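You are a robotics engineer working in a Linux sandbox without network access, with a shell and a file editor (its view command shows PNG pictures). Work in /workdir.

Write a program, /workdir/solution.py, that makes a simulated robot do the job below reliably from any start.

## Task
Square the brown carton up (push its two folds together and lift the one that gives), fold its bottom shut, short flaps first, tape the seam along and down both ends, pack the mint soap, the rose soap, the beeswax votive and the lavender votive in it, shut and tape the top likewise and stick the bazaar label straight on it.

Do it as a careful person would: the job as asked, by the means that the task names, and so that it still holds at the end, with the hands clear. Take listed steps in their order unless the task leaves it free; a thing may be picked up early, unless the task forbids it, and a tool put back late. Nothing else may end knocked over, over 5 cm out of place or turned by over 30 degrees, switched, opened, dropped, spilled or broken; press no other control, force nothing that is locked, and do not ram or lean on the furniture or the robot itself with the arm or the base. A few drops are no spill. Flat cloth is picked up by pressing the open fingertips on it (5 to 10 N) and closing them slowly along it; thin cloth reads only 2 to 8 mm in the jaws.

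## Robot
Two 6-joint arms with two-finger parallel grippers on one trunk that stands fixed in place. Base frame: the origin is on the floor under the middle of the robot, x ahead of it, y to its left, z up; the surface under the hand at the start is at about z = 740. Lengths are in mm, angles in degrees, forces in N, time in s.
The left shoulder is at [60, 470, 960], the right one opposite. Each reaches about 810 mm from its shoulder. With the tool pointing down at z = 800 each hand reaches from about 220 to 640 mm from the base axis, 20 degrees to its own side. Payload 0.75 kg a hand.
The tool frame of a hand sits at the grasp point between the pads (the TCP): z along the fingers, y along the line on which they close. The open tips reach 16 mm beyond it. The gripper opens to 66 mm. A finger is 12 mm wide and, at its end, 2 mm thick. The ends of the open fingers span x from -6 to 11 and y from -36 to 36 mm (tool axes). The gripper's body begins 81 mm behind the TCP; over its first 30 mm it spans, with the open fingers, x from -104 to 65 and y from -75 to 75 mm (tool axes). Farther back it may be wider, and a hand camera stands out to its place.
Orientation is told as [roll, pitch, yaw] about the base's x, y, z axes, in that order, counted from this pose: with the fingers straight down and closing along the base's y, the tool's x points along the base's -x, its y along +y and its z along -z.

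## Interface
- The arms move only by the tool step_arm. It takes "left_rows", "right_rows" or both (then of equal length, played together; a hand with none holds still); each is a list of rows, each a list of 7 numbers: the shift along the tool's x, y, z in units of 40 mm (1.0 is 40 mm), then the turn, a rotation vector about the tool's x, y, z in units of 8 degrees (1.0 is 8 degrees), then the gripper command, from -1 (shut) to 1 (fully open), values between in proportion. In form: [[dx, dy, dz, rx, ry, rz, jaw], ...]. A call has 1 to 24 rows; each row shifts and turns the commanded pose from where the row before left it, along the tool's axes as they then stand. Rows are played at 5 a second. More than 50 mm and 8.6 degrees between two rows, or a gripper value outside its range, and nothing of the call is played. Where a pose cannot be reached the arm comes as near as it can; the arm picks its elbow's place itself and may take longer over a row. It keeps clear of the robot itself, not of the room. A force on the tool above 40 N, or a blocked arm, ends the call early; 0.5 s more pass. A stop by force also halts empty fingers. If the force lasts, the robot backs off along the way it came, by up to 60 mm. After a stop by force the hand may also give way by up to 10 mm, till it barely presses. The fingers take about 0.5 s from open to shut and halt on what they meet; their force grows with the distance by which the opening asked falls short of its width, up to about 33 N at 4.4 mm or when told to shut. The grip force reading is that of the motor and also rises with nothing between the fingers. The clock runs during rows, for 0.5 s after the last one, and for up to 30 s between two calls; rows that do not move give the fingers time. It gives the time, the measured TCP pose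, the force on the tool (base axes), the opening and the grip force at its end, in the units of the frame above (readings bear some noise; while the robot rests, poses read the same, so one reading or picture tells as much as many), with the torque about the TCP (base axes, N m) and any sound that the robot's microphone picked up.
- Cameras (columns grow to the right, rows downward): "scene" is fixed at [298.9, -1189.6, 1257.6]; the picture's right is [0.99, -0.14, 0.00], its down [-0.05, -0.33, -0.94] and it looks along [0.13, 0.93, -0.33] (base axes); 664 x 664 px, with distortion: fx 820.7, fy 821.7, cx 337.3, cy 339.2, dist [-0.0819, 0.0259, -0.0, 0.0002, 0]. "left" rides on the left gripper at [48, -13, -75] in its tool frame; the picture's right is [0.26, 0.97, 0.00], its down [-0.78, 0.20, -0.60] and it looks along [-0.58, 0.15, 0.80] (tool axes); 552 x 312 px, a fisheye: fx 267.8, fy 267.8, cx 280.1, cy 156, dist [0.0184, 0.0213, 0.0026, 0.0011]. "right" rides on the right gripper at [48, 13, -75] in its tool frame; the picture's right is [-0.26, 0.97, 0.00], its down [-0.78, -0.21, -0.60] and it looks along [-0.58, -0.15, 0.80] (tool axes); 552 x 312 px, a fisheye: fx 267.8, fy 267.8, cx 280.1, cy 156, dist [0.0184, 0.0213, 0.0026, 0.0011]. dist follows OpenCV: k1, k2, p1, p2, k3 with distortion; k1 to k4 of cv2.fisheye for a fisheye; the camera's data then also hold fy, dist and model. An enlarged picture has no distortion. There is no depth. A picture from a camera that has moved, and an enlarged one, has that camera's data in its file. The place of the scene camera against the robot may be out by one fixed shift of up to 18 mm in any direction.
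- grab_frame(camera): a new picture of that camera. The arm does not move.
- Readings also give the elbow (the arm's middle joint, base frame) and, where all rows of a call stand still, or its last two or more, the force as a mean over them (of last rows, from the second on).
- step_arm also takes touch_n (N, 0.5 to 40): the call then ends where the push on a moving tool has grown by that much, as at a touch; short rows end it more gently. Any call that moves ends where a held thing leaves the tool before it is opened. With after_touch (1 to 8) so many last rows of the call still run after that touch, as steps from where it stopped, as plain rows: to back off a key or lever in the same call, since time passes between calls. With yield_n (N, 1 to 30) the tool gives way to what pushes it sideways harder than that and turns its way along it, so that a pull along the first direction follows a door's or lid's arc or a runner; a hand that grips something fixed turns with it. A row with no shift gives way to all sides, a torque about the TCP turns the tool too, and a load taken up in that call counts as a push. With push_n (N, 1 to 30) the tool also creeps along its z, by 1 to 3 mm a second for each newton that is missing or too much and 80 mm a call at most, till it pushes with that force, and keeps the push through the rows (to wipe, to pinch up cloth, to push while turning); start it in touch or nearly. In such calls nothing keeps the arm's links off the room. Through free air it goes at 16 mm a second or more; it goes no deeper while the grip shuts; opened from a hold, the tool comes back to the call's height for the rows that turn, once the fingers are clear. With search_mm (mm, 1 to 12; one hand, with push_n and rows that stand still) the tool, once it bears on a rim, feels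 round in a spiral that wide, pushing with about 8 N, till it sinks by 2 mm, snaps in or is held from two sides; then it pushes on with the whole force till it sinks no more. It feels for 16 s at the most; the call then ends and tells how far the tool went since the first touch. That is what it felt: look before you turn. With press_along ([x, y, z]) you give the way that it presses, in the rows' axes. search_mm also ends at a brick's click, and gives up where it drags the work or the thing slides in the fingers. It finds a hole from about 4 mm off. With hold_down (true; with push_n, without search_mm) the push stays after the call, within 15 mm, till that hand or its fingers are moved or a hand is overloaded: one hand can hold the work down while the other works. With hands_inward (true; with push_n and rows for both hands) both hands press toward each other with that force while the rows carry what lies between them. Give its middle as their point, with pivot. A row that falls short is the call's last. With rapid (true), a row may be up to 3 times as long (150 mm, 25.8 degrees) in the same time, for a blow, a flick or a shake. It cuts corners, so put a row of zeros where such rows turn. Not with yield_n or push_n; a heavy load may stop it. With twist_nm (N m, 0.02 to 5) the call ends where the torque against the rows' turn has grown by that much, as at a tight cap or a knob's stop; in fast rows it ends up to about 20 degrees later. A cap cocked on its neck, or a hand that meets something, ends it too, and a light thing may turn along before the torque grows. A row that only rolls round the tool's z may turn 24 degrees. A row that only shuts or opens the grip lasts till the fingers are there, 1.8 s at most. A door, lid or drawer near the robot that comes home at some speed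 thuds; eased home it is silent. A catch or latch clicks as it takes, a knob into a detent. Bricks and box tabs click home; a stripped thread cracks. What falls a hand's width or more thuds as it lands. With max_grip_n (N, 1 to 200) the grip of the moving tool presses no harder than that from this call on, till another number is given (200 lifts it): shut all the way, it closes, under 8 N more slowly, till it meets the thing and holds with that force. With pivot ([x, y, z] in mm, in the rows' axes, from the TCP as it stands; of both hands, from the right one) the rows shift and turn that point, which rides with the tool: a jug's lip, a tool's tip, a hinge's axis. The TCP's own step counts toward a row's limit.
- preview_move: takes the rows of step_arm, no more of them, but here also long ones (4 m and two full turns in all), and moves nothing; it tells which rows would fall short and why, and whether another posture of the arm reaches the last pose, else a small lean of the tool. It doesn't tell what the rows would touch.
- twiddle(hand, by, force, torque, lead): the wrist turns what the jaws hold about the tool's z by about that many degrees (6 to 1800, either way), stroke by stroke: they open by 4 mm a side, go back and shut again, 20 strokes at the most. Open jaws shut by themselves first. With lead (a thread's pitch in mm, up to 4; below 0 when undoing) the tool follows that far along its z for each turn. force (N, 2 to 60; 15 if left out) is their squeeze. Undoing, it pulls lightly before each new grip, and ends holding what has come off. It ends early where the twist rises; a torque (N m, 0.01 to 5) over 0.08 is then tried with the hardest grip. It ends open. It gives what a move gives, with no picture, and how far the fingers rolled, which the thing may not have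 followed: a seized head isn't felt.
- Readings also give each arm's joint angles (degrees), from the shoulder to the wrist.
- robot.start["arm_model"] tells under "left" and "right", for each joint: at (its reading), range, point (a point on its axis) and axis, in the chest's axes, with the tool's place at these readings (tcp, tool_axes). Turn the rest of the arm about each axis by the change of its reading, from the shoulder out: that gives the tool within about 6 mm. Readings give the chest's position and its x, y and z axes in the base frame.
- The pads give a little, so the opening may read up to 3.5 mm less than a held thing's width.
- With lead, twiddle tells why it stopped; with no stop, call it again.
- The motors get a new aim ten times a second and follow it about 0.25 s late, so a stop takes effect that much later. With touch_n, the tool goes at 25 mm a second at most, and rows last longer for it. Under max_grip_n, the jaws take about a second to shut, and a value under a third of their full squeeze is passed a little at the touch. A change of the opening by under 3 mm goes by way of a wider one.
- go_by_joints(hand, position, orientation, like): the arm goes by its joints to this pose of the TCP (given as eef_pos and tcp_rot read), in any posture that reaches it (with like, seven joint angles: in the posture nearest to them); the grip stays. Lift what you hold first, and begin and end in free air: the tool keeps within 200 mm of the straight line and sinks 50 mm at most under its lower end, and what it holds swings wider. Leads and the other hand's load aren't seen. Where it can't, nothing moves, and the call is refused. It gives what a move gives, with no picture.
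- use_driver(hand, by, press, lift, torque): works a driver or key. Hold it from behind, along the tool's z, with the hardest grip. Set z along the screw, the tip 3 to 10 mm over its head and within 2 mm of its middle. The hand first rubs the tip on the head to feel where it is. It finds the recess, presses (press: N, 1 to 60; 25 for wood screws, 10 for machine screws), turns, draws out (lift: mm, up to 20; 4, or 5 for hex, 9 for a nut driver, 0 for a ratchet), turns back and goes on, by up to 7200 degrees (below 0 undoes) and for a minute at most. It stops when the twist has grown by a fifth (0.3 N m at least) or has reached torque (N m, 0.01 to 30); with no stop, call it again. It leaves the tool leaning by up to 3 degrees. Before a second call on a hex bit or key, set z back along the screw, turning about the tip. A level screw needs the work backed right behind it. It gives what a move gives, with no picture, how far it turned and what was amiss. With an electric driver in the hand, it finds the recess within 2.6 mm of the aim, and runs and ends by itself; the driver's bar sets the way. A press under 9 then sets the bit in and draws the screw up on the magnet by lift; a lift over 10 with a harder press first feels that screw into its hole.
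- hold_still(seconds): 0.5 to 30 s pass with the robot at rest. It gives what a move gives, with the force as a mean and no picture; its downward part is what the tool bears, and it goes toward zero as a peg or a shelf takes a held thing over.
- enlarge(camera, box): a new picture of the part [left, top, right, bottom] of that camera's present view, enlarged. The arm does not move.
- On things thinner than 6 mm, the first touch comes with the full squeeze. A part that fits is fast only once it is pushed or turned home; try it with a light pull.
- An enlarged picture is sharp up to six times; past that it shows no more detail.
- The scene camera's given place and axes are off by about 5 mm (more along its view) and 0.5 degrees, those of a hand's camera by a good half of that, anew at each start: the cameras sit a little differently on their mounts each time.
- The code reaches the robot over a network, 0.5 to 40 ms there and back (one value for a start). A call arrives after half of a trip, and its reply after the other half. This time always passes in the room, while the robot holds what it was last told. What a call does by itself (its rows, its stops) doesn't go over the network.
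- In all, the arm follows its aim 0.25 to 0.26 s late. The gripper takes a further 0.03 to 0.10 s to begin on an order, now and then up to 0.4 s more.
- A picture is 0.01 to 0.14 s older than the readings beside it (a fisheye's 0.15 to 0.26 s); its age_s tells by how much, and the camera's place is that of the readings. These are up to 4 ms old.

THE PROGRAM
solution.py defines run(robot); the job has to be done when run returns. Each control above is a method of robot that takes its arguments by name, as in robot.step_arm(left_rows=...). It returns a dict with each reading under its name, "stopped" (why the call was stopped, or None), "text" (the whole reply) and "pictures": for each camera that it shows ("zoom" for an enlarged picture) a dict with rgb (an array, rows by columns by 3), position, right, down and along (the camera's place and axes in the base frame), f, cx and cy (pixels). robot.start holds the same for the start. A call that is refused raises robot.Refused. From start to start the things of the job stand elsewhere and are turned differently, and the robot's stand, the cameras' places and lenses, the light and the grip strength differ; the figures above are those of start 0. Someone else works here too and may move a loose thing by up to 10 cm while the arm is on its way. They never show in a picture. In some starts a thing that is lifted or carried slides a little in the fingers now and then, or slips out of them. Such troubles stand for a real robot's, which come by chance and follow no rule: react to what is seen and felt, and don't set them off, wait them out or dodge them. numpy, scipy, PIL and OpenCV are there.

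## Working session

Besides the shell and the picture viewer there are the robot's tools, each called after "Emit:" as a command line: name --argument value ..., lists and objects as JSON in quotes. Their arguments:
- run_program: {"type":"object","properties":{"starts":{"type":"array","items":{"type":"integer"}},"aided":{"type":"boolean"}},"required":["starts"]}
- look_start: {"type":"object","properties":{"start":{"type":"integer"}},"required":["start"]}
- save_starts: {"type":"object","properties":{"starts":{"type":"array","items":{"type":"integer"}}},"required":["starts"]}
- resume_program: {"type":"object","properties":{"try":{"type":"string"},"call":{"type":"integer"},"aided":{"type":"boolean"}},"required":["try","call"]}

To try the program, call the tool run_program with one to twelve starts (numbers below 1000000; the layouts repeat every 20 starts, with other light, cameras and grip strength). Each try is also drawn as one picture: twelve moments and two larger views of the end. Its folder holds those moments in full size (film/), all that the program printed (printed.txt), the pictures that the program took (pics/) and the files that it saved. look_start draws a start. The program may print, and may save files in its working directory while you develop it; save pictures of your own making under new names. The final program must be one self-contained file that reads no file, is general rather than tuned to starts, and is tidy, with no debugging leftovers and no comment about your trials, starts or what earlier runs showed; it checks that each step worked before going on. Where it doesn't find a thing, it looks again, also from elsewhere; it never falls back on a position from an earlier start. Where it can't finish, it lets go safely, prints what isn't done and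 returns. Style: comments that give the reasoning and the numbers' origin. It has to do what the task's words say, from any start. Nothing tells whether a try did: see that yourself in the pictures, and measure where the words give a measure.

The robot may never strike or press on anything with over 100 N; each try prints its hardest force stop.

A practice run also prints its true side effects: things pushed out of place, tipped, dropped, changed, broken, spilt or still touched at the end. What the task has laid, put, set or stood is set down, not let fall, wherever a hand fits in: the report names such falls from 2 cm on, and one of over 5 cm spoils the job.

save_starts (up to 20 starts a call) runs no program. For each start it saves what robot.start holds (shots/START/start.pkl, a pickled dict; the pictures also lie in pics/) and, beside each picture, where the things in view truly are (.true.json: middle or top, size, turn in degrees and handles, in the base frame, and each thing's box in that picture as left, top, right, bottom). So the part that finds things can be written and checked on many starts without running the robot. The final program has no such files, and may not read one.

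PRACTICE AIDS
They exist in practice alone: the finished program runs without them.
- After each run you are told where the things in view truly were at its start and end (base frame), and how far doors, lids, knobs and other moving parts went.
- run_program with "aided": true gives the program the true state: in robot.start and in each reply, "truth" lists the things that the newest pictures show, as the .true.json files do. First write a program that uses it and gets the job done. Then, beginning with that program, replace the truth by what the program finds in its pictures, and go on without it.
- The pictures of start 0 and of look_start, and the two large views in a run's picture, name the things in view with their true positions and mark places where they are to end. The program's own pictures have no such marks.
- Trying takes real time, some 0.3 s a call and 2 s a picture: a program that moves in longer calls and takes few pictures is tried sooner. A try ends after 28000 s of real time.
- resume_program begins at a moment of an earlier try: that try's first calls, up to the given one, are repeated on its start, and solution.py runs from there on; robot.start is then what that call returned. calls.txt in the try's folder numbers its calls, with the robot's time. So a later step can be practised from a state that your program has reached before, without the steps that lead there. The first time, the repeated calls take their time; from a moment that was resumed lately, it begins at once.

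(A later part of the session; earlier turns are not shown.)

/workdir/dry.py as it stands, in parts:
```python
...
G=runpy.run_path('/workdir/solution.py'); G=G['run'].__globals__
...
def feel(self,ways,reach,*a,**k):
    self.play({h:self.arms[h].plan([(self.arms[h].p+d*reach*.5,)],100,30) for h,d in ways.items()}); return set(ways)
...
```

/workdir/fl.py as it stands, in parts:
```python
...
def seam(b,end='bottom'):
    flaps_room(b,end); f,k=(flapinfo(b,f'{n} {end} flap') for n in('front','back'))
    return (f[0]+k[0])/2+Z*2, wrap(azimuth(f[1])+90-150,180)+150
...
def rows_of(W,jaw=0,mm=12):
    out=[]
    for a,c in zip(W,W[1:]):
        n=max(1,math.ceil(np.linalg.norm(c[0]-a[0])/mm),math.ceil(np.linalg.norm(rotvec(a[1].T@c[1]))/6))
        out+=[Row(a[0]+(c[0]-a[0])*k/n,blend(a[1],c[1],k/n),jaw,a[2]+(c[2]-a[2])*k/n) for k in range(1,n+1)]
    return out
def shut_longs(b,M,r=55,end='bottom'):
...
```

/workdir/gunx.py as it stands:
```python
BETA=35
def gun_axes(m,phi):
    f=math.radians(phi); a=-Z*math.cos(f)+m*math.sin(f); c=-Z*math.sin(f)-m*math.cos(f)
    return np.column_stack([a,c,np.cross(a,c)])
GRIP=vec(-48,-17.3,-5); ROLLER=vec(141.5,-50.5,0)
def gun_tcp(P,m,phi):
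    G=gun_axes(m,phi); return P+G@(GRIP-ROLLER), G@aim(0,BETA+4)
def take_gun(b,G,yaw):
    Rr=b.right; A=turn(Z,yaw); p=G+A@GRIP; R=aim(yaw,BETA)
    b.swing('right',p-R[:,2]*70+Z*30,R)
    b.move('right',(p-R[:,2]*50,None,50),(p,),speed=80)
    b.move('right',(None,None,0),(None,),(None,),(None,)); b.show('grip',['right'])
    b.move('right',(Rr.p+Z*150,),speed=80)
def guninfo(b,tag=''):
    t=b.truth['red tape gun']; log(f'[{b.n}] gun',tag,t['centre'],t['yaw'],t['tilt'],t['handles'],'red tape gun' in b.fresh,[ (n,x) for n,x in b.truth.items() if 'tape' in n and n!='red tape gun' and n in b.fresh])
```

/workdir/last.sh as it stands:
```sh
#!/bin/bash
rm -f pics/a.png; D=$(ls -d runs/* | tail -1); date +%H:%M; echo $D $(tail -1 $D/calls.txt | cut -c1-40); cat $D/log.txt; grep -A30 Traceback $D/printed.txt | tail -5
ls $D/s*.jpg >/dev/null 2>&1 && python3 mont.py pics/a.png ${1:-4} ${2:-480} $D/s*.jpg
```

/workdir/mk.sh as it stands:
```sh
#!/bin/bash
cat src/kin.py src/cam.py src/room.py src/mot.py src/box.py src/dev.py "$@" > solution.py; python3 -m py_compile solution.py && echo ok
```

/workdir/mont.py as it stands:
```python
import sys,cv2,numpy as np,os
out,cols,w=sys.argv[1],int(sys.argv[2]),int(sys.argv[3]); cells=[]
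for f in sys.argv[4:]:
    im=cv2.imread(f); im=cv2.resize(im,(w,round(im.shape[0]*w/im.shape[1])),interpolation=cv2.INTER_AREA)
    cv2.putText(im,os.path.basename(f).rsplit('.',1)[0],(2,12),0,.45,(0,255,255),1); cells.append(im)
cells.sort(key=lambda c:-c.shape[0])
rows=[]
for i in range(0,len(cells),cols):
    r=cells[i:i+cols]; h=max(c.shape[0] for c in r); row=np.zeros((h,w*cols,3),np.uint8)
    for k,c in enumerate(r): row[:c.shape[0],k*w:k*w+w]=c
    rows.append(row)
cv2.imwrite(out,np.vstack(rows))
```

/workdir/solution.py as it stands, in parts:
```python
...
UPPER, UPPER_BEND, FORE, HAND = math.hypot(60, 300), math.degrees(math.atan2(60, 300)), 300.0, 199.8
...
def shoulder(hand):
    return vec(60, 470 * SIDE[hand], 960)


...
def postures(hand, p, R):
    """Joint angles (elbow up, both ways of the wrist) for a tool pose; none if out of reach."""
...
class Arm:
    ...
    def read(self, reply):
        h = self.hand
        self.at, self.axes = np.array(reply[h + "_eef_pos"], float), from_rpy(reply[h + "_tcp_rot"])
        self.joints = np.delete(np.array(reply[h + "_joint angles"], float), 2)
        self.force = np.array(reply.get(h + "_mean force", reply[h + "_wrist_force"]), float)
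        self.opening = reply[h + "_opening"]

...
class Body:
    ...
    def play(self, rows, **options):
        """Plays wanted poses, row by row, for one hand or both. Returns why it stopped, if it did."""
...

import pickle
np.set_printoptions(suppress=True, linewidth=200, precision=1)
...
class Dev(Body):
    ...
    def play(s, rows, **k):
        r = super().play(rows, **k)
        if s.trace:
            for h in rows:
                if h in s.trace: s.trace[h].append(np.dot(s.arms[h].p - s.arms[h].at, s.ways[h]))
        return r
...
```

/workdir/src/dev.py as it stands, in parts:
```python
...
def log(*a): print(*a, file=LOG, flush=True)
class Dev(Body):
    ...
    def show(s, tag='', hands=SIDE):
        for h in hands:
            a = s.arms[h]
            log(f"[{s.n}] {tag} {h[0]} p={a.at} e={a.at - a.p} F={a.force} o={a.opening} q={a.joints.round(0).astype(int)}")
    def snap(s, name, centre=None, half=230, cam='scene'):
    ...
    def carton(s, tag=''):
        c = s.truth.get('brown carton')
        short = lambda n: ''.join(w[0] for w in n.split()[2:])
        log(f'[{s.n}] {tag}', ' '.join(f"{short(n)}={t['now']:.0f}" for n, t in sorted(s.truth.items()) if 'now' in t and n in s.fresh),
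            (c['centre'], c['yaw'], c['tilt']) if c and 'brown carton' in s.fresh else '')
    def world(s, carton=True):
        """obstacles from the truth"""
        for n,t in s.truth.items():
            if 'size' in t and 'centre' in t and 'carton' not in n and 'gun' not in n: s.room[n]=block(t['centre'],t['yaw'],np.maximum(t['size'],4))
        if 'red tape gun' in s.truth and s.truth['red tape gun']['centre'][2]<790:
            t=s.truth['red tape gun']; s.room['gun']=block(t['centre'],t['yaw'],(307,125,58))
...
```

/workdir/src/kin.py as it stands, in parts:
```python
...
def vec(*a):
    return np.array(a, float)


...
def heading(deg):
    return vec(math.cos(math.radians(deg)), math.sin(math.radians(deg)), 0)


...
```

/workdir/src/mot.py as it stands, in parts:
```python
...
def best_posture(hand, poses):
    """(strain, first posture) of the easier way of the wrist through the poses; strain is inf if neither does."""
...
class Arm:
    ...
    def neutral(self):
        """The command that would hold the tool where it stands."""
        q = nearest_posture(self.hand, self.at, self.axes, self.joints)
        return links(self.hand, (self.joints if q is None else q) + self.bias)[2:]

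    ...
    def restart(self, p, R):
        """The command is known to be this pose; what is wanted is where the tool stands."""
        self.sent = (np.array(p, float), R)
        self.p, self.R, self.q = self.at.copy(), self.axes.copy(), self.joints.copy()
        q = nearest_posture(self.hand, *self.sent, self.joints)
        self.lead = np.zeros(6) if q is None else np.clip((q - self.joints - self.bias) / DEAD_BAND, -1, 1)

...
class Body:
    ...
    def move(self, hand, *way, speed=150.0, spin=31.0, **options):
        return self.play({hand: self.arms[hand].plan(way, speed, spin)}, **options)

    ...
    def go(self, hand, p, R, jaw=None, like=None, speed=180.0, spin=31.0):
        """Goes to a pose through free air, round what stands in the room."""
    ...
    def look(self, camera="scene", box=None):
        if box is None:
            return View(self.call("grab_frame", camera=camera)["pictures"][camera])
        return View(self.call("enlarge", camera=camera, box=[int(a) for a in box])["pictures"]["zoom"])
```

Emit:
resume_program --try "035_start13" --call 120 --aided true

```text
start 13: the program ran to its end; ended at 207 s after 56 calls; force stops 0; side effects: bazaar carton back bottom is still touched; bazaar carton front bottom is still touched; bazaar gun is still touched; picture: runs/040_start13/film.png
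truly, at the start (base frame, mm): brown carton middle [460.0, -50.0, 742.0], turned -90.0 degrees; mint soap middle [413.0, 246.0, 753.0], turned -174.0 degrees; brown carton inside top [415.0, -50.0, 818.0], turned -90.0 degrees; rose soap middle [516.0, 263.0, 753.0], turned -86.0 degrees; beeswax votive middle [401.0, 97.0, 758.0], turned 82.0 degrees; lavender votive middle [643.0, 102.0, 758.0], turned 173.0 degrees; bazaar label middle [625.0, 220.0, 815.0], turned -90.0 degrees; brown carton front bottom flap middle [371.0, -50.0, 742.0], turned to 0.0 degrees (shut 90.0, open 0.0); brown carton left bottom flap middle [375.0, -15.0, 748.0], turned to 0.0 degrees (shut 90.0, open 0.0); brown carton back bottom flap middle [371.0, -200.0, 751.0], turned to 0.0 degrees (shut 90.0, open 0.0); brown carton left wall middle [460.0, -15.0, 748.0], turned to 2.0 degrees (shut 90.0, open 0.0); brown carton back wall middle [460.0, -200.0, 751.0], turned to 178.0 degrees (shut 90.0, open 0.0); brown carton right bottom flap middle [375.0, -235.0, 744.0], turned to -0.0 degrees (shut 90.0, open 0.0); label feeder middle [651.0, 220.0, 777.0], turned -90.0 degrees; brown carton right wall middle [460.0, -235.0, 744.0], turned to 2.0 degrees (shut 90.0, open 0.0); brown carton left top flap middle [545.0, -15.0, 748.0], turned to 0.0 degrees (shut 90.0, open 0.0)
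truly, at the end (base frame, mm): brown carton middle [421.0, -96.0, 866.0], turned 171.0 degrees; mint soap middle [413.0, 246.0, 753.0], turned -174.0 degrees; brown carton inside top [408.0, -172.0, 911.0], turned 171.0 degrees; beeswax votive middle [401.0, 118.0, 758.0], turned 81.0 degrees; bazaar label middle [625.0, 220.0, 815.0], turned -90.0 degrees; brown carton right bottom flap middle [332.0, -161.0, 913.0], turned to 90.1 degrees (shut 90.0, open 0.0); brown carton front bottom flap middle [414.0, -134.0, 917.0], turned to 89.7 degrees (shut 90.0, open 0.0); brown carton back bottom flap middle [395.0, -209.0, 917.0], turned to 90.4 degrees (shut 90.0, open 0.0); red tape gun middle [498.0, -450.0, 907.0], turned 11.0 degrees; brown carton right wall middle [295.0, -153.0, 866.0], turned to 87.4 degrees (shut 90.0, open 0.0); brown carton back wall middle [389.0, -247.0, 866.0], turned to 92.6 degrees (shut 90.0, open 0.0); brown carton left bottom flap middle [478.0, -182.0, 913.0], turned to 90.4 degrees (shut 90.0, open 0.0); brown carton right top flap middle [295.0, -153.0, 781.0], turned to 0.0 degrees (shut 90.0, open 0.0); brown carton left wall middle [515.0, -190.0, 866.0], turned to 87.4 degrees (shut 90.0, open 0.0); brown carton back top flap middle [390.0, -243.0, 778.0], turned to 4.9 degrees (shut 90.0, open 0.0); brown carton left top flap middle [515.0, -190.0, 781.0], turned to 1.0 degrees (shut 90.0, open 0.0)
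truly, parts that move: brown carton front bottom flap turns from 90 (shut) to 0 (open) degrees: 0 at the start, -1.5 to 89.7 on the way, 89.7 at the end; brown carton left bottom flap turns from 90 (shut) to 0 (open) degrees: 0 at the start, 0 to 165.6 on the way, 90.4 at the end; brown carton back bottom flap turns from 90 (shut) to 0 (open) degrees: 0 at the start, -0.3 to 90.4 on the way, 90.4 at the end; brown carton left wall turns from 90 (shut) to 0 (open) degrees: 2 at the start, 2 to 87.4 on the way, 87.4 at the end; brown carton back wall turns from 90 (shut) to 0 (open) degrees: 178 at the start, 92.6 to 178 on the way, 92.6 at the end; brown carton right bottom flap turns from 90 (shut) to 0 (open) degrees: -0 at the start, -0 to 164.4 on the way, 90.1 at the end; brown carton right wall turns from 90 (shut) to 0 (open) degrees: 2 at the start, 2 to 87.4 on the way, 87.4 at the end; brown carton left top flap turns from 90 (shut) to 0 (open) degrees: 0 at the start, 0 to 1.1 on the way, 1 at the end
```

```bash
cd /workdir && rm runs/040*/s0[0-3]*.jpg; ./last.sh 3 420 | cut -c1-130 | sed -n '1,2p;/LONG/,$p'
```

```text
19:45
runs/040_start13 176 207.1 s enlarge
LONG
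left worth/gap [5.2 5.2] q [44.3 27.6 82.9 73.9 51.1 83.1] az -100 lean 65
right worth/gap [7.4 7.4] q [ 13.4 -11.9 121.1  42.7  60.6 -85.1] az 80 lean 40
[40]  bbf=36 btf=1 bw=93 fbf=33 ftf=1 lbf=92 lw=87 rbf=89 rw=87 ([422.0, -90.0, 866.0], 171.0, 90)
[40]  l p=[ 359.  -101.6  967.2] e=[2.7 1.5 0.8] F=[-5.8 12.   5.8] o=0.0 q=[50 38 73 75 46 84]
[40]  r p=[ 367.9 -215.8  971.6] e=[ 2.3 -1.6 -0.2] F=[-6.2 -7.2  4.1] o=0.0 q=[ 24  -3 120  46  48 -83]
[42]  bbf=90 btf=4 bw=93 fbf=45 lbf=90 lw=87 rbf=90 rtf=0 rw=87 ([421.0, -94.0, 866.0], 171.0, 90)
[42]  l p=[ 356.5 -113.   958.8] e=[ 1.8 -0.6  2.3] F=[-3.6  8.3  8. ] o=0.0 q=[51 40 71 76 45 84]
[42]  r p=[ 370.4 -198.   933.8] e=[ 1.4 -3.3 -2.2] F=[ 1.  -1.4 13.4] o=0.0 q=[ 27   3 121  51  41 -88]
[44]  bbf=90 btf=4 bw=93 fbf=90 lbf=90 lw=87 rbf=90 rtf=0 rw=87 ([421.0, -95.0, 866.0], 171.0, 90)
[44]  l p=[ 349.  -155.1  920.7] e=[ 2.4  4.  -9.1] F=[-4.5  9.7 11.3] o=0.0 q=[54 50 59 72 42 90]
[44]  r p=[ 370.6 -198.5  933.4] e=[ 1.6 -3.8 -1.9] F=[-4.  -5.1 14.6] o=0.0 q=[ 27   3 121  51  42 -88]
[48] held bbf=90 btf=4 bw=93 fbf=90 ftf=-3 lbf=90 lw=87 rbf=90 rtf=0 rw=87 ([421.0, -95.0, 866.0], 171.0, 90)
[48]  l p=[ 348.6 -155.6  920.7] e=[ 2.   3.5 -9.1] F=[-4.   9.1 18.5] o=0.0 q=[54 50 59 72 42 89]
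[48]  r p=[ 369.1 -195.6  994.5] e=[ 0.1 -0.9 -0.8] F=[ 1.   1.2 -5.8] o=0.0 q=[ 27  -3 115  42  50 -76]
[50]  bbf=90 btf=5 bw=93 fbf=90 ftf=-3 lbf=90 lw=87 rbf=90 rtf=0 rw=87 ([421.0, -96.0, 866.0], 171.0, 90)
[50]  l p=[ 348.5 -156.1  920.5] e=[ 1.9  3.  -9.3] F=[-3.   6.6 18.7] o=0.0 q=[55 50 59 72 42 89]
[50]  r p=[ 369.5 -195.   997.5] e=[ 0.5 -0.3  2.2] F=[ 1.7  0.8 -4.4] o=0.0 q=[ 27  -3 115  42  50 -76]
[54] grip r p=[ 461.7 -475.8  764.4] e=[2.  0.6 0.4] F=[-4.3 -0.3  3.9] o=22.2 q=[  -5   25  134  147   15 -161]
[56]  bbf=90 bw=93 fbf=90 ftf=-3 lbf=90 lw=87 rbf=90 rtf=0 rw=87 ([421.0, -96.0, 866.0], 171.0, 90)
```

View /workdir/pics/a.png

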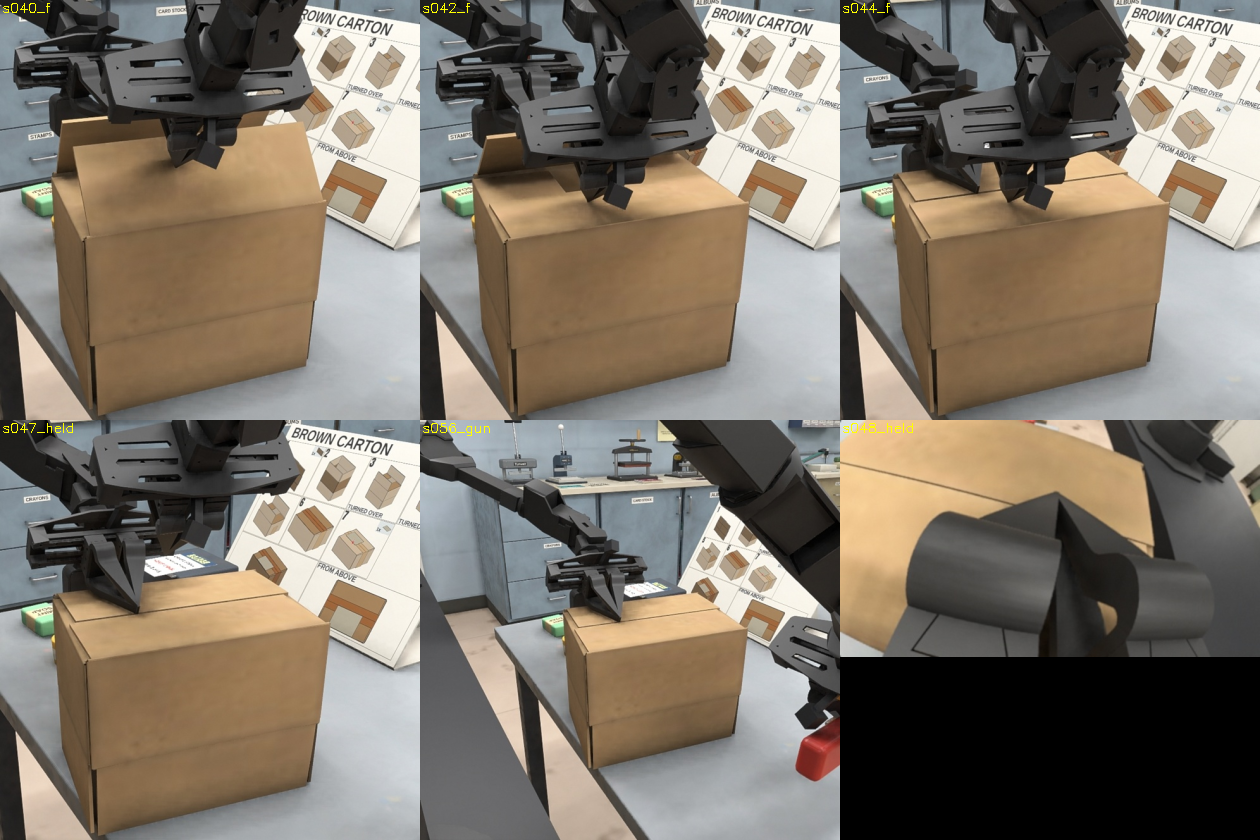

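```bash
cd /workdir
cat > tp.py <<'E'
def tape_test(b):
    Rr=b.right; Rr.bias+=vec(0,-.35,-.2,0,0,0); Rr.restart(*Rr.neutral())
    C,m=seam(b); e=heading(m); log(C,m); M=C+Z*10
    T=lambda s,z,phi: gun_tcp(C+e*s+Z*z,e,phi)
    for n in [n for n in b.room if 'gun' in n]: del b.room[n]
    W=[T(-160,60,20),T(-145,-50,20),T(-122,12,20),T(0,12,0)]
    strain,q=best_posture('right',W); log(strain,q)
    b.move('right',(Rr.p+Z*150,))
    b.go('right',*W[0],like=q); b.move('right',W[1],speed=80); b.show('at',['right']); b.snap('at',M,220); guninfo(b)
    b.feel({'right':e},50,step=4,lag=4); b.snap('touch',M-e*110,120)
    off=Rr.at-T(-124,-50,20)[0]; off=e*np.dot(off,e); log('off',off)
    TT=lambda s,z,phi:(T(s,z,phi)[0]+off,T(s,z,phi)[1])
    Rr.push=e*5; b.move('right',TT(-124,-50,20),(None,),(None,)); b.show('press',['right']); b.carton()
    b.move('right',TT(-124,-5,20),speed=40); b.show('up',['right']); b.snap('up',M-e*110,120); b.carton()
    Rr.push=e*3; b.move('right',TT(-121,12,20),speed=40)
    Rr.push=O3; b.move('right',TT(-110,25,20),TT(-90,25,20),speed=40);  b.snap('over',M-e*110,120); b.carton()
    b.feel({'right':-Z},40,step=3,lag=3); z0=Rr.at[2]
    Rr.push=-Z*8; b.move('right',(vec(*Rr.p[:2],z0),),(Rr.p+e*60,),speed=40); b.show('top',['right']); b.snap('top',M-e*60,140); b.snap('top',cam='left'); b.carton(); guninfo(b)
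    Rr.push=O3; b.move('right',(Rr.p+Z*40,),speed=40); b.snap('lift',M-e*60,140); b.show('lift',['right']); guninfo(b)
O3=np.zeros(3)
E
cat > exp.py <<'E'
def run(robot):
    b=Dev(robot); b.look(); b.world(); tape_test(b)
E
./mk.sh gunx.py sq.py fl.py tp.py exp.py;  python3 dry.py 13 040 56; grep -v = /tmp/dry/log.txt | head
```

```text
ok
[ 405.  -171.5  919. ] 170.81945804237387
inf NoneTraceback (most recent call last):
  File "/workdir/dry.py", line 44, in <module>
    m=Mock(); G['run'](m); print('dry ok',m.n,'calls',round(m.t),'s')
              ~~~~~~~~^^^
  File "/workdir/solution.py", line 905, in run
    b=Dev(robot); b.look(); b.world(); tape_test(b)
                                       ~~~~~~~~~^^^
  File "/workdir/solution.py", line 892, in tape_test
    b.go('right',*W[0],like=q); b.move('right',W[1],speed=80); b.show('at',['right']); b.snap('at',M,220); guninfo(b)
    ~~~~^^^^^^^^^^^^^^^^^^^^^^
  File "/workdir/solution.py", line 456, in go
    raise Trouble(f"the {hand} arm finds no way to {np.round(p)}")
<run_path>.Trouble: the right arm finds no way to [ 659. -207. 1146.]
```

```bash
cd /workdir && cat > /tmp/r.py <<'E'
import os; os.chdir('/tmp/dry')
src=open('/workdir/solution.py').read(); exec(src[:src.index('import pickle')]); exec(open('/workdir/gunx.py').read())
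np.set_printoptions(suppress=True,linewidth=200,precision=0)
for C,m in ((vec(405,-171,919),171),(vec(420,-150,919),150),(vec(420,-150,919),130),(vec(420,-150,919),180),(vec(420,-150,919),200),(vec(420,-150,848),170)):
    e=heading(m); print(C,m)
    for s,z,ph in ((-135,-50,(-10,0,10,20,30)),(-122,12,(-10,0,10,20,30)),(0,12,(-45,-30,0,20,30)),(125,12,(-55,-45,-30,0,20)),(125,-50,(-65,-55,-45,-30,0))):
        o=[]
        for phi in ph:
            p,R=gun_tcp(C+e*s+Z*z,e,phi); d=np.linalg.norm(p-R[:,2]*HAND-shoulder('right')); q=postures('right',p,R)
            o.append(f'{phi}:{d:.0f}'+(f'/{q[0][4]:.0f}' if q else ''))
        print('  ',s,z,*o)
E
python3 /tmp/r.py
```

```text
[ 405. -171.  919.] 171
   -135 -50 -10:506/59 0:551/72 10:593/86 20:632 30:668
   -122 12 -10:527/66 0:569/78 10:607 20:643 30:674
   0 12 -45:310/12 -30:367/30 0:478/65 20:541/83 30:567/91
   125 12 -55:277/49 -45:296/38 -30:330/29 0:403/54 20:447/71
   125 -50 -65:235/61 -55:241/48 -45:254/34 -30:284/17 0:362/46
[ 420. -150.  919.] 150
   -135 -50 -10:464/40 0:497/51 10:529/62 20:559/72 30:588/82
   -122 12 -10:490/47 0:520/58 10:548/68 20:574/78 30:598/88
   0 12 -45:379/37 -30:403/29 0:459/46 20:494/62 30:510/70
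   125 12 -55:414/63 -45:414/56 -30:415/45 0:424/37 20:433/48
   125 -50 -65:399/69 -55:391/61 -45:385/52 -30:380/38 0:385/25
[ 420. -150.  919.] 130
   -135 -50 -10:413/25 0:429/33 10:446/43 20:464/52 30:481/60
   -122 12 -10:447/36 0:460/42 10:473/49 20:486/57 30:498/64
   0 12 -45:450/60 -30:445/49 0:438/36 20:437/43 30:437/49
   125 12 -55:533/80 -45:521/74 -30:499/64 0:450/39 20:419/30
   125 -50 -65:532/82 -55:516/76 -45:498/70 -30:470/58 0:414/29
[ 420. -150.  919.] 180
   -135 -50 -10:551/68 0:598/85 10:643 20:684 30:721
   -122 12 -10:568/75 0:613 10:655 20:693 30:726
   0 12 -45:319/16 -30:387/38 0:515/73 20:586/94 30:616
   125 12 -55:247/33 -45:278/22 -30:329/29 0:427/63 20:484/80
   125 -50 -65:188/53 -55:206/34 -45:233/16 -30:282/17 0:389/55
[ 420. -150.  919.] 200
   -135 -50 -10:605/93 0:656 10:704 20:748 30:787
   -122 12 -10:619 0:668 10:713 20:754 30:790
   0 12 -45:331/51 -30:413/63 0:560/93 20:641 30:674
   125 12 -55:199/39 -45:251/49 -30:326/62 0:458/85 20:529/99
   125 -50 -65:93/29 -55:146/35 -45:200/44 -30:279/55 0:422/78
[ 420. -150.  848.] 170
   -135 -50 -10:495/51 0:542/63 10:586/77 20:629 30:667
   -122 12 -10:508/56 0:552/68 10:593/83 20:632 30:667
   0 12 -45:288/8 -30:341/17 0:456/55 20:527/75 30:558/84
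   125 12 -55:260/46 -45:272/32 -30:299/15 0:375/43 20:429/62
   125 -50 -65:247/64 -55:241/51 -45:244/35 -30:265/10 0:344/36
```

```bash
cd /workdir && sed -i 's/,20)/,2)/g; s/T(-160,60,2)/T(-150,45,-5)/; s/T(-145,-50,2)/T(-142,-50,2)/' tp.py && grep -n "feel\|snap" tp.py | grep -c . && ./mk.sh gunx.py sq.py fl.py tp.py exp.py;  python3 dry.py 13 040 56; grep -v = /tmp/dry/log.txt | head -3
```

```text
7
ok
dry ok 20 calls 19 s
[ 405.  -171.5  919. ] 170.81945804237387
0.3053248825413457 [ 14.8  31.1  40.4  44.1  81.5 115.7]
[6] gun  [498.0, -450.0, 907.0] 11.0 5 [[409.0, -485.0, 914.0]] True []
```

Emit:
resume_program --try "040_start13" --call 176 --aided true

```text
start 13: the program ran to its end; ended at 245 s after 46 calls; force stops 0; side effects: bazaar carton back bottom is still touched; bazaar carton front bottom is still touched; picture: runs/041_start13/film.png
truly, at the start (base frame, mm): brown carton middle [460.0, -50.0, 742.0], turned -90.0 degrees; mint soap middle [413.0, 246.0, 753.0], turned -174.0 degrees; brown carton inside top [415.0, -50.0, 818.0], turned -90.0 degrees; rose soap middle [516.0, 263.0, 753.0], turned -86.0 degrees; beeswax votive middle [401.0, 97.0, 758.0], turned 82.0 degrees; lavender votive middle [643.0, 102.0, 758.0], turned 173.0 degrees; bazaar label middle [625.0, 220.0, 815.0], turned -90.0 degrees; brown carton front bottom flap middle [371.0, -50.0, 742.0], turned to 0.0 degrees (shut 90.0, open 0.0); brown carton left bottom flap middle [375.0, -15.0, 748.0], turned to 0.0 degrees (shut 90.0, open 0.0); brown carton back bottom flap middle [371.0, -200.0, 751.0], turned to 0.0 degrees (shut 90.0, open 0.0); brown carton left wall middle [460.0, -15.0, 748.0], turned to 2.0 degrees (shut 90.0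, open 0.0); brown carton back wall middle [460.0, -200.0, 751.0], turned to 178.0 degrees (shut 90.0, open 0.0); brown carton right bottom flap middle [375.0, -235.0, 744.0], turned to -0.0 degrees (shut 90.0, open 0.0); label feeder middle [651.0, 220.0, 777.0], turned -90.0 degrees; brown carton right wall middle [460.0, -235.0, 744.0], turned to 2.0 degrees (shut 90.0, open 0.0); brown carton left top flap middle [545.0, -15.0, 748.0], turned to 0.0 degrees (shut 90.0, open 0.0)
truly, at the end (base frame, mm): brown carton middle [420.0, -97.0, 866.0], turned 170.0 degrees; mint soap middle [413.0, 246.0, 753.0], turned -174.0 degrees; brown carton inside top [407.0, -173.0, 911.0], turned 170.0 degrees; rose soap middle [516.0, 263.0, 753.0], turned -86.0 degrees; beeswax votive middle [401.0, 118.0, 758.0], turned 81.0 degrees; lavender votive middle [643.0, 102.0, 758.0], turned 173.0 degrees; bazaar label middle [625.0, 220.0, 815.0], turned -90.0 degrees; brown carton right bottom flap middle [331.0, -161.0, 912.0], turned to 91.2 degrees (shut 90.0, open 0.0); brown carton front bottom flap middle [414.0, -134.0, 921.0], turned to 84.5 degrees (shut 90.0, open 0.0); brown carton back bottom flap middle [395.0, -210.0, 920.0], turned to 85.5 degrees (shut 90.0, open 0.0); brown carton right wall middle [294.0, -154.0, 866.0], turned to 87.4 degrees (shut 90.0, open 0.0); brown carton back wall middle [388.0, -247.0, 866.0], turned to 92.6 degrees (shut 90.0, open 0.0); brown carton left bottom flap middle [477.0, -183.0, 913.0], turned to 90.1 degrees (shut 90.0, open 0.0); brown carton right top flap middle [294.0, -153.0, 782.0], turned to 0.0 degrees (shut 90.0, open 0.0); brown carton left wall middle [514.0, -191.0, 866.0], turned to 87.4 degrees (shut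 90.0, open 0.0); brown carton back top flap middle [389.0, -245.0, 778.0], turned to 3.2 degrees (shut 90.0, open 0.0)
truly, parts that move: brown carton front bottom flap turns from 90 (shut) to 0 (open) degrees: 0 at the start, -1.5 to 89.8 on the way, 84.5 at the end; brown carton left bottom flap turns from 90 (shut) to 0 (open) degrees: 0 at the start, 0 to 160.7 on the way, 90.1 at the end; brown carton back bottom flap turns from 90 (shut) to 0 (open) degrees: 0 at the start, -0.5 to 90.4 on the way, 85.5 at the end; brown carton left wall turns from 90 (shut) to 0 (open) degrees: 2 at the start, 2 to 87.4 on the way, 87.4 at the end; brown carton back wall turns from 90 (shut) to 0 (open) degrees: 178 at the start, 92.5 to 178 on the way, 92.6 at the end; brown carton right bottom flap turns from 90 (shut) to 0 (open) degrees: -0 at the start, -0 to 168.8 on the way, 91.2 at the end; brown carton right wall turns from 90 (shut) to 0 (open) degrees: 2 at the start, 2 to 87.5 on the way, 87.4 at the end; brown carton left top flap turns from 90 (shut) to 0 (open) degrees: 0 at the start, 0 to 1.1 on the way, 1 at the end
```

```bash
cd /workdir && ./last.sh 4 420 | cut -c1-190
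```

```text
19:49
runs/041_start13 222 245.0 s enlarge
[ 404. -172.  919.] 170.25635871296282
0.1805229009625265 [ 14.7  30.   42.3  44.   80.6 115.5]
[5] at r p=[ 585.6 -197.8 1057.3] e=[1.6 0.  0.1] F=[0.7 0.3 4.1] o=0.0 q=[ 13  34  55  49  74 108]
[7] gun  [498.0, -456.0, 769.0] 8.0 0 [[408.0, -487.0, 769.0]] False []
[20] feel right False [ 534.8 -188.8 1054.3] lag [3.9 2.4 2.8 2.4 2.2 2.6 2.5 2.  2.3 2.4 1.8 2.1 2. ] F [14.6  3.1  1.4]
off [-31.6   5.4   0. ]
[22] press r p=[ 526.5 -177.6 1057.2] e=[-8.2 11.8 -0. ] F=[-9.1 -2.4 -2.7] o=0.0 q=[ 17  23  72  50  69 103]
[22]  bbf=86 bw=93 fbf=86 ftf=-2 lbf=90 lw=87 rbf=91 rtf=0 rw=87 ([420.0, -97.0, 866.0], 170.0, 90)
[23] up r p=[ 526.7 -177.9 1098. ] e=[-8.  11.5 -4.2] F=[ 1.  -0.9 -4.7] o=0.0 q=[ 17  23  65  48  74 110]
[24]  bbf=86 bw=93 fbf=85 ftf=-2 lbf=90 lw=87 rbf=91 rtf=0 rw=87 ([420.0, -97.0, 866.0], 170.0, 90)
[27]  bbf=86 bw=93 fbf=85 ftf=-2 lbf=90 lw=87 rbf=91 rtf=0 rw=87 ([420.0, -97.0, 866.0], 170.0, 90)
[41] feel right False [ 501.9 -182.6 1090.1] lag [-0.3 -1.4 -0.8 -0.7 -0.6  0.9  1.3  1.7  1.5  0.9  1.9 -0.1  0.7 -0.1] F [7.7 1.7 1.9]
[42] top r p=[ 443.3 -175.  1078.1] e=[  1.2  -1.5 -12.1] F=[10.5  3.9  2.1] o=0.0 q=[ 22   7  91  48  63 107]
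[44]  bbf=86 btf=3 bw=93 fbf=85 ftf=-2 lbf=90 lw=87 rbf=91 rtf=0 rw=87 ([420.0, -97.0, 866.0], 170.0, 90)
[44] gun  [498.0, -456.0, 769.0] 8.0 0 [[408.0, -487.0, 769.0]] False []
[46] lift r p=[ 442.8 -172.8 1131.2] e=[0.7 0.7 1. ] F=[ 2.3  0.6 -5.6] o=0.0 q=[ 22   6  84  46  68 114]
[46] gun  [498.0, -456.0, 769.0] 8.0 0 [[408.0, -487.0, 769.0]] False []
```

View /workdir/pics/a.png

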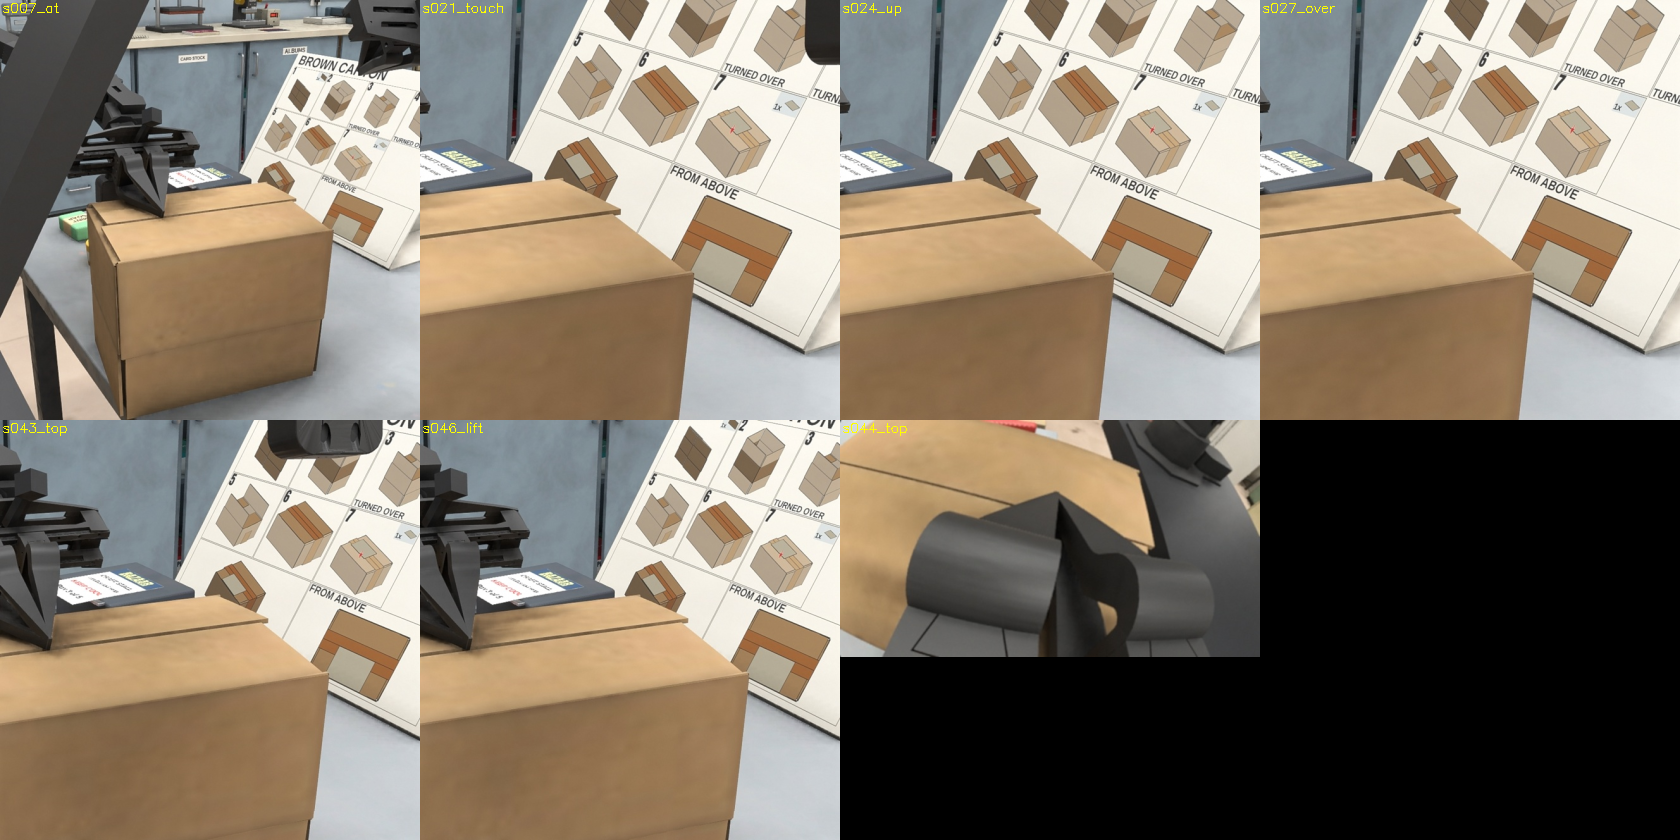

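```bash
cd /workdir && cat > exp.py <<'E'
def run(robot):
    b=Dev(robot); b.look(); b.world()
    b.move('right',(None,None,60),max_grip_n=200)
    take_gun(b,vec(498,-456,769),8); guninfo(b)
    if b.right.opening<10: return
    tape_test(b)
E
./mk.sh gunx.py sq.py fl.py tp.py exp.py
```

```text
ok
```

Emit:
resume_program --try "040_start13" --call 176 --aided true

```text
start 13: the program ran to its end; ended at 246 s after 41 calls; force stops 0; side effects: bazaar gun is still touched; picture: runs/042_start13/film.png
truly, at the start (base frame, mm): brown carton middle [460.0, -50.0, 742.0], turned -90.0 degrees; mint soap middle [413.0, 246.0, 753.0], turned -174.0 degrees; brown carton inside top [415.0, -50.0, 818.0], turned -90.0 degrees; rose soap middle [516.0, 263.0, 753.0], turned -86.0 degrees; beeswax votive middle [401.0, 97.0, 758.0], turned 82.0 degrees; lavender votive middle [643.0, 102.0, 758.0], turned 173.0 degrees; bazaar label middle [625.0, 220.0, 815.0], turned -90.0 degrees; brown carton front bottom flap middle [371.0, -50.0, 742.0], turned to 0.0 degrees (shut 90.0, open 0.0); brown carton left bottom flap middle [375.0, -15.0, 748.0], turned to 0.0 degrees (shut 90.0, open 0.0); brown carton back bottom flap middle [371.0, -200.0, 751.0], turned to 0.0 degrees (shut 90.0, open 0.0); brown carton left wall middle [460.0, -15.0, 748.0], turned to 2.0 degrees (shut 90.0, open 0.0); brown carton back wall middle [460.0, -200.0, 751.0], turned to 178.0 degrees (shut 90.0, open 0.0); brown carton right bottom flap middle [375.0, -235.0, 744.0], turned to -0.0 degrees (shut 90.0, open 0.0); label feeder middle [651.0, 220.0, 777.0], turned -90.0 degrees; brown carton right wall middle [460.0, -235.0, 744.0], turned to 2.0 degrees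 (shut 90.0, open 0.0); brown carton left top flap middle [545.0, -15.0, 748.0], turned to 0.0 degrees (shut 90.0, open 0.0)
truly, at the end (base frame, mm): brown carton middle [408.0, -97.0, 866.0], turned 172.0 degrees; mint soap middle [413.0, 246.0, 753.0], turned -174.0 degrees; brown carton inside top [398.0, -173.0, 911.0], turned 172.0 degrees; rose soap middle [516.0, 263.0, 753.0], turned -86.0 degrees; lavender votive middle [643.0, 102.0, 758.0], turned 173.0 degrees; bazaar label middle [625.0, 220.0, 815.0], turned -90.0 degrees; brown carton right bottom flap middle [322.0, -164.0, 913.0], turned to 89.6 degrees (shut 90.0, open 0.0); brown carton front bottom flap middle [403.0, -135.0, 919.0], turned to 87.1 degrees (shut 90.0, open 0.0); brown carton back bottom flap middle [387.0, -211.0, 919.0], turned to 87.0 degrees (shut 90.0, open 0.0); red tape gun middle [470.0, -180.0, 1116.0], turned 107.0 degrees; brown carton right wall middle [284.0, -158.0, 866.0], turned to 87.8 degrees (shut 90.0, open 0.0); brown carton back wall middle [382.0, -248.0, 866.0], turned to 92.2 degrees (shut 90.0, open 0.0); brown carton left wall middle [506.0, -188.0, 866.0], turned to 87.8 degrees (shut 90.0, open 0.0); brown carton right top flap middle [284.0, -157.0, 782.0], turned to 0.0 degrees (shut 90.0, open 0.0); brown carton back top flap middle [382.0, -247.0, 778.0], turned to 1.8 degrees (shut 90.0, open 0.0); brown carton left top flap middle [505.0, -188.0, 782.0], turned to 1.0 degrees (shut 90.0, open 0.0)
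truly, parts that move: brown carton front bottom flap turns from 90 (shut) to 0 (open) degrees: 0 at the start, 0 to 88.7 on the way, 87.1 at the end; brown carton left bottom flap turns from 90 (shut) to 0 (open) degrees: 0 at the start, 0 to 90.3 on the way, 89.6 at the end; brown carton back bottom flap turns from 90 (shut) to 0 (open) degrees: 0 at the start, 0 to 89.5 on the way, 87 at the end; brown carton left wall turns from 90 (shut) to 0 (open) degrees: 2 at the start, 2 to 87.9 on the way, 87.8 at the end; brown carton back wall turns from 90 (shut) to 0 (open) degrees: 178 at the start, 92.1 to 178 on the way, 92.2 at the end; brown carton right bottom flap turns from 90 (shut) to 0 (open) degrees: -0 at the start, -0 to 91.3 on the way, 89.6 at the end; brown carton right wall turns from 90 (shut) to 0 (open) degrees: 2 at the start, 2 to 87.9 on the way, 87.8 at the end; brown carton left top flap turns from 90 (shut) to 0 (open) degrees: 0 at the start, 0 to 1 on the way, 1 at the end
```

```bash
cd /workdir && ./last.sh 4 420 | cut -c1-190
```

```text
19:51
runs/042_start13 217 246.1 s enlarge
[5] grip r p=[ 455.  -479.4  765.4] e=[2.1 0.4 1.4] F=[-4.9 -0.3  5.3] o=21.8 q=[  -5   24  135  152   16 -164]
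[6] gun  [492.0, -456.0, 906.0] 8.0 5 [[402.0, -486.0, 915.0]] True []
[ 404.  -172.5  919. ] 170.25635871296282
0.17554374399937936 [ 14.6  30.   42.4  44.   80.6 115.4]
[10] at r p=[ 585.8 -196.6 1057.2] e=[ 1.8  1.7 -0. ] F=[ 0.6  0.5 -0.3] o=21.6 q=[ 13  34  55  49  74 107]
[12] gun  [603.0, -203.0, 1015.0] 128.0 92 [[588.0, -203.0, 1109.0]] True []
[25] feel right False [ 544.6 -199.6 1052.8] lag [ 4.3  3.5  3.1  3.6  3.7  5.8  7.2  8.7 10.4 11.1 11.5 12.6 13.4] F [19.4  2.6 -2.8]
off [-20.3   3.5   0. ]
[27] press r p=[ 546.1 -190.4 1058.8] e=[0.2 1.4 1.6] F=[-8.6 -4.  -7.1] o=22.0 q=[ 15  25  69  50  69 101]
[27]  bbf=86 btf=3 bw=93 fbf=85 lbf=90 ltf=1 lw=87 rbf=91 rtf=0 rw=87 ([410.0, -99.0, 866.0], 172.0, 90)
[28] up r p=[ 545.5 -189.4 1102.8] e=[-0.4  2.4  0.6] F=[-7.1 -4.  -7.6] o=22.0 q=[ 15  25  61  48  74 108]
[29]  bbf=86 btf=3 bw=93 fbf=85 lbf=90 ltf=1 lw=87 rbf=91 rtf=0 rw=87 ([409.0, -98.0, 866.0], 172.0, 90)
[32]  bbf=86 btf=3 bw=92 fbf=85 lbf=90 ltf=1 lw=88 rbf=90 rtf=0 rw=88 ([408.0, -98.0, 866.0], 172.0, 90)
[36] feel right True [ 514.5 -185.  1120.2] lag [-5.1 -5.4 -2.7 -0. ] F [15.7  4.8  2.7]
  [37] heard: rip, rip
[37] top r p=[ 456.  -178.3 1117.4] e=[ 2.7 -2.4 -2.8] F=[10.8  2.4  6.2] o=21.7 q=[ 20   7  84  47  67 111]
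[39]  bbf=87 btf=2 bw=92 fbf=87 ltf=1 lw=88 rbf=90 rtf=0 rw=88 ([408.0, -97.0, 866.0], 172.0, 90)
[39] gun  [473.0, -184.0, 1075.0] 124.0 91 [[458.0, -184.0, 1169.0]] True []
[41] lift r p=[ 452.3 -174.6 1158.9] e=[-1.   1.3 -1.3] F=[-9.6 -3.4 -9.7] o=21.7 q=[ 21   7  76  46  72 116]
[41] gun  [470.0, -180.0, 1116.0] 107.0 92 [[454.0, -181.0, 1210.0]] True []
```

View /workdir/pics/a.png

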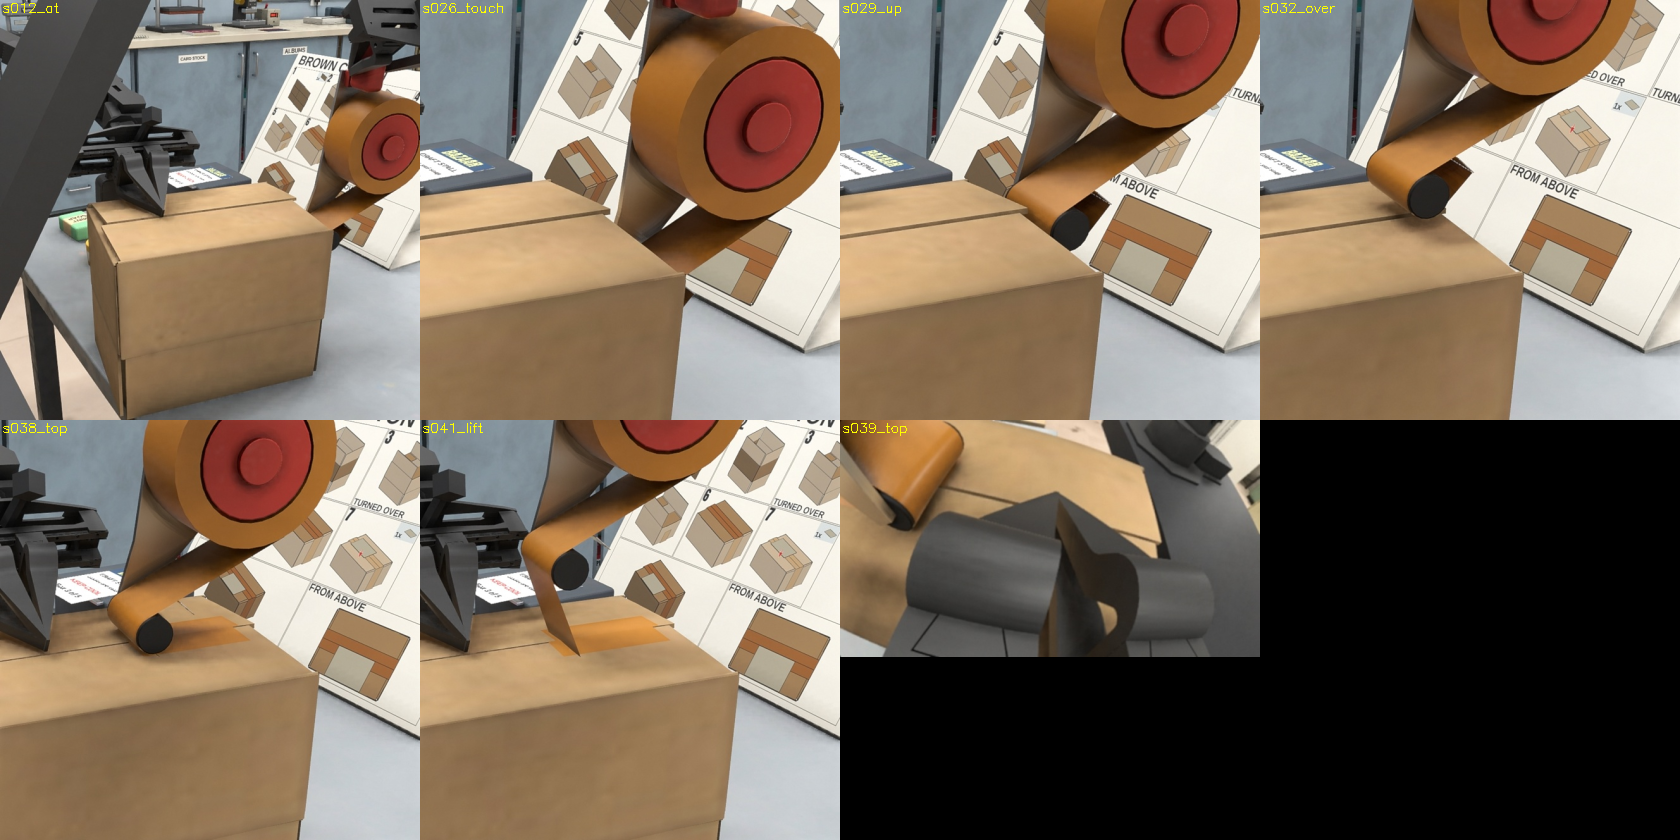

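```bash
cd /workdir
cat > tp.py <<'E'
O3=np.zeros(3)
def gplay(b,C,e,W,mm=10,**k):
    """W: (s,z,phi,push along e,push down)"""
    Rr=b.right; P=[(Rr.p,Rr.R,Rr.push)]+[(*gun_tcp(C+e*w[0]+Z*w[1],e,w[2]),e*w[3]-Z*w[4]) for w in W]
    return b.play({'right':rows_of(P,0,mm)},**k)
def tape_test(b):
    Rr=b.right; Rr.bias+=vec(0,-.35,-.2,0,0,0); Rr.restart(*Rr.neutral())
    C,m=seam(b); e=heading(m); log(C,m); M=C+Z*10; C=C-Z*6+e*4
    T=lambda s,z,phi: gun_tcp(C+e*s+Z*z,e,phi)
    for n in [n for n in b.room if 'gun' in n]: del b.room[n]
    W=[T(-145,45,-5),T(-135,-40,10),T(-122,12,5),T(0,12,0),T(125,12,-45),T(125,-50,-45)]
    strain,q=best_posture('right',W[:3]); log(strain,q)
    b.move('right',(Rr.p+Z*150,))
    b.go('right',*W[0],like=q); G=lambda *W,**k: gplay(b,C,e,W,**k)
    G((-138,-40,10,0,0)); G((-124,-40,10,6,0),(-124,-40,10,6.1,0)); b.show('press',['right']); b.snap('touch',M-e*110,120); b.carton()
    G((-124,-5,9,5,0),mm=6); b.show('up',['right']); b.snap('up',M-e*110,120); b.carton()
    G((-121,12,5,3,0),(-112,20,2,2,0),(-100,20,0,2,0),mm=6); b.snap('over',M-e*110,120); b.carton()
    b.feel({'right':-Z},40,step=3,lag=3); dz=Rr.at[2]-T(-100,12,0)[0][2]; log('dz',dz); C=C+Z*dz
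    G((-100,12,0,2,8),(0,12,-5,2,8)); b.show('top',['right']); b.snap('top',M-e*60,140); b.carton()
    L=b.left; L.restart(*L.neutral()); b.move('left',(L.p+Z*50,),(L.p+Z*60+Y*100,)); b.snap('free',M,160); b.carton('left gone')
    G((50,12,-25,2,8),(105,12,-45,2,8)); b.show('end',['right']); b.snap('end',M+e*60,160); b.carton(); guninfo(b)
    G((118,9,-45,1,4),(125,0,-45,0,2),(125,-10,-45,-1,2),(125,-55,-45,-1,2),mm=6); b.show('down',['right']); b.snap('down',M+e*60,160); b.carton()
    G((125,-55,-30,-2,2),mm=6); b.show('tilt',['right']); b.snap('tilt',M+e*60,160); b.carton()
    G((128,-60,-15,-2,2),mm=6); b.show('tilt',['right']); b.snap('tilt',M+e*60,160); b.carton()
    G((160,-60,-15,0,0),mm=6); b.show('away',['right']); b.snap('away',M+e*60,160); b.carton()
E
./mk.sh gunx.py sq.py fl.py tp.py exp.py; sed -i 's/if b.right.opening<10: return/pass/' solution.py; python3 dry.py 13 040 56; ./mk.sh gunx.py sq.py fl.py tp.py exp.py
```

```text
ok
okTraceback (most recent call last):
  File "/workdir/dry.py", line 44, in <module>
    m=Mock(); G['run'](m); print('dry ok',m.n,'calls',round(m.t),'s')
              ~~~~~~~~^^^
  File "/workdir/solution.py", line 914, in run
    tape_test(b)
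    ~~~~~~~~~^^^
  File "/workdir/solution.py", line 904, in tape_test
    G((50,12,-25,2,8),(105,12,-45,2,8)); b.show('end',['right']); b.snap('end',M+e*60,160); b.carton(); guninfo(b)
    ~^^^^^^^^^^^^^^^^^^^^^^^^^^^^^^^^^^
  File "/workdir/solution.py", line 897, in <lambda>
    b.go('right',*W[0],like=q); G=lambda *W,**k: gplay(b,C,e,W,**k)
                                                 ~~~~~^^^^^^^^^^^^^
  File "/workdir/solution.py", line 888, in gplay
    return b.play({'right':rows_of(P,0,mm)},**k)
           ~~~~~~^^^^^^^^^^^^^^^^^^^^^^^^^^^^^^^
  File "/workdir/solution.py", line 624, in play
    r = super().play(rows, **k)
  File "/workdir/solution.py", line 426, in play
    steps = {h: self.arms[h].commands(r + r[-1:] * (n - len(r))) for h, r in rows.items()}
                ~~~~~~~~~~~~~~~~~~~~~^^^^^^^^^^^^^^^^^^^^^^^^^^^
  File "/workdir/solution.py", line 370, in commands
    raise Trouble(f"the {self.hand} arm cannot reach {np.round(p)} that way")
<run_path>.Trouble: the right arm cannot reach [ 227. -138. 1087.] that way
```

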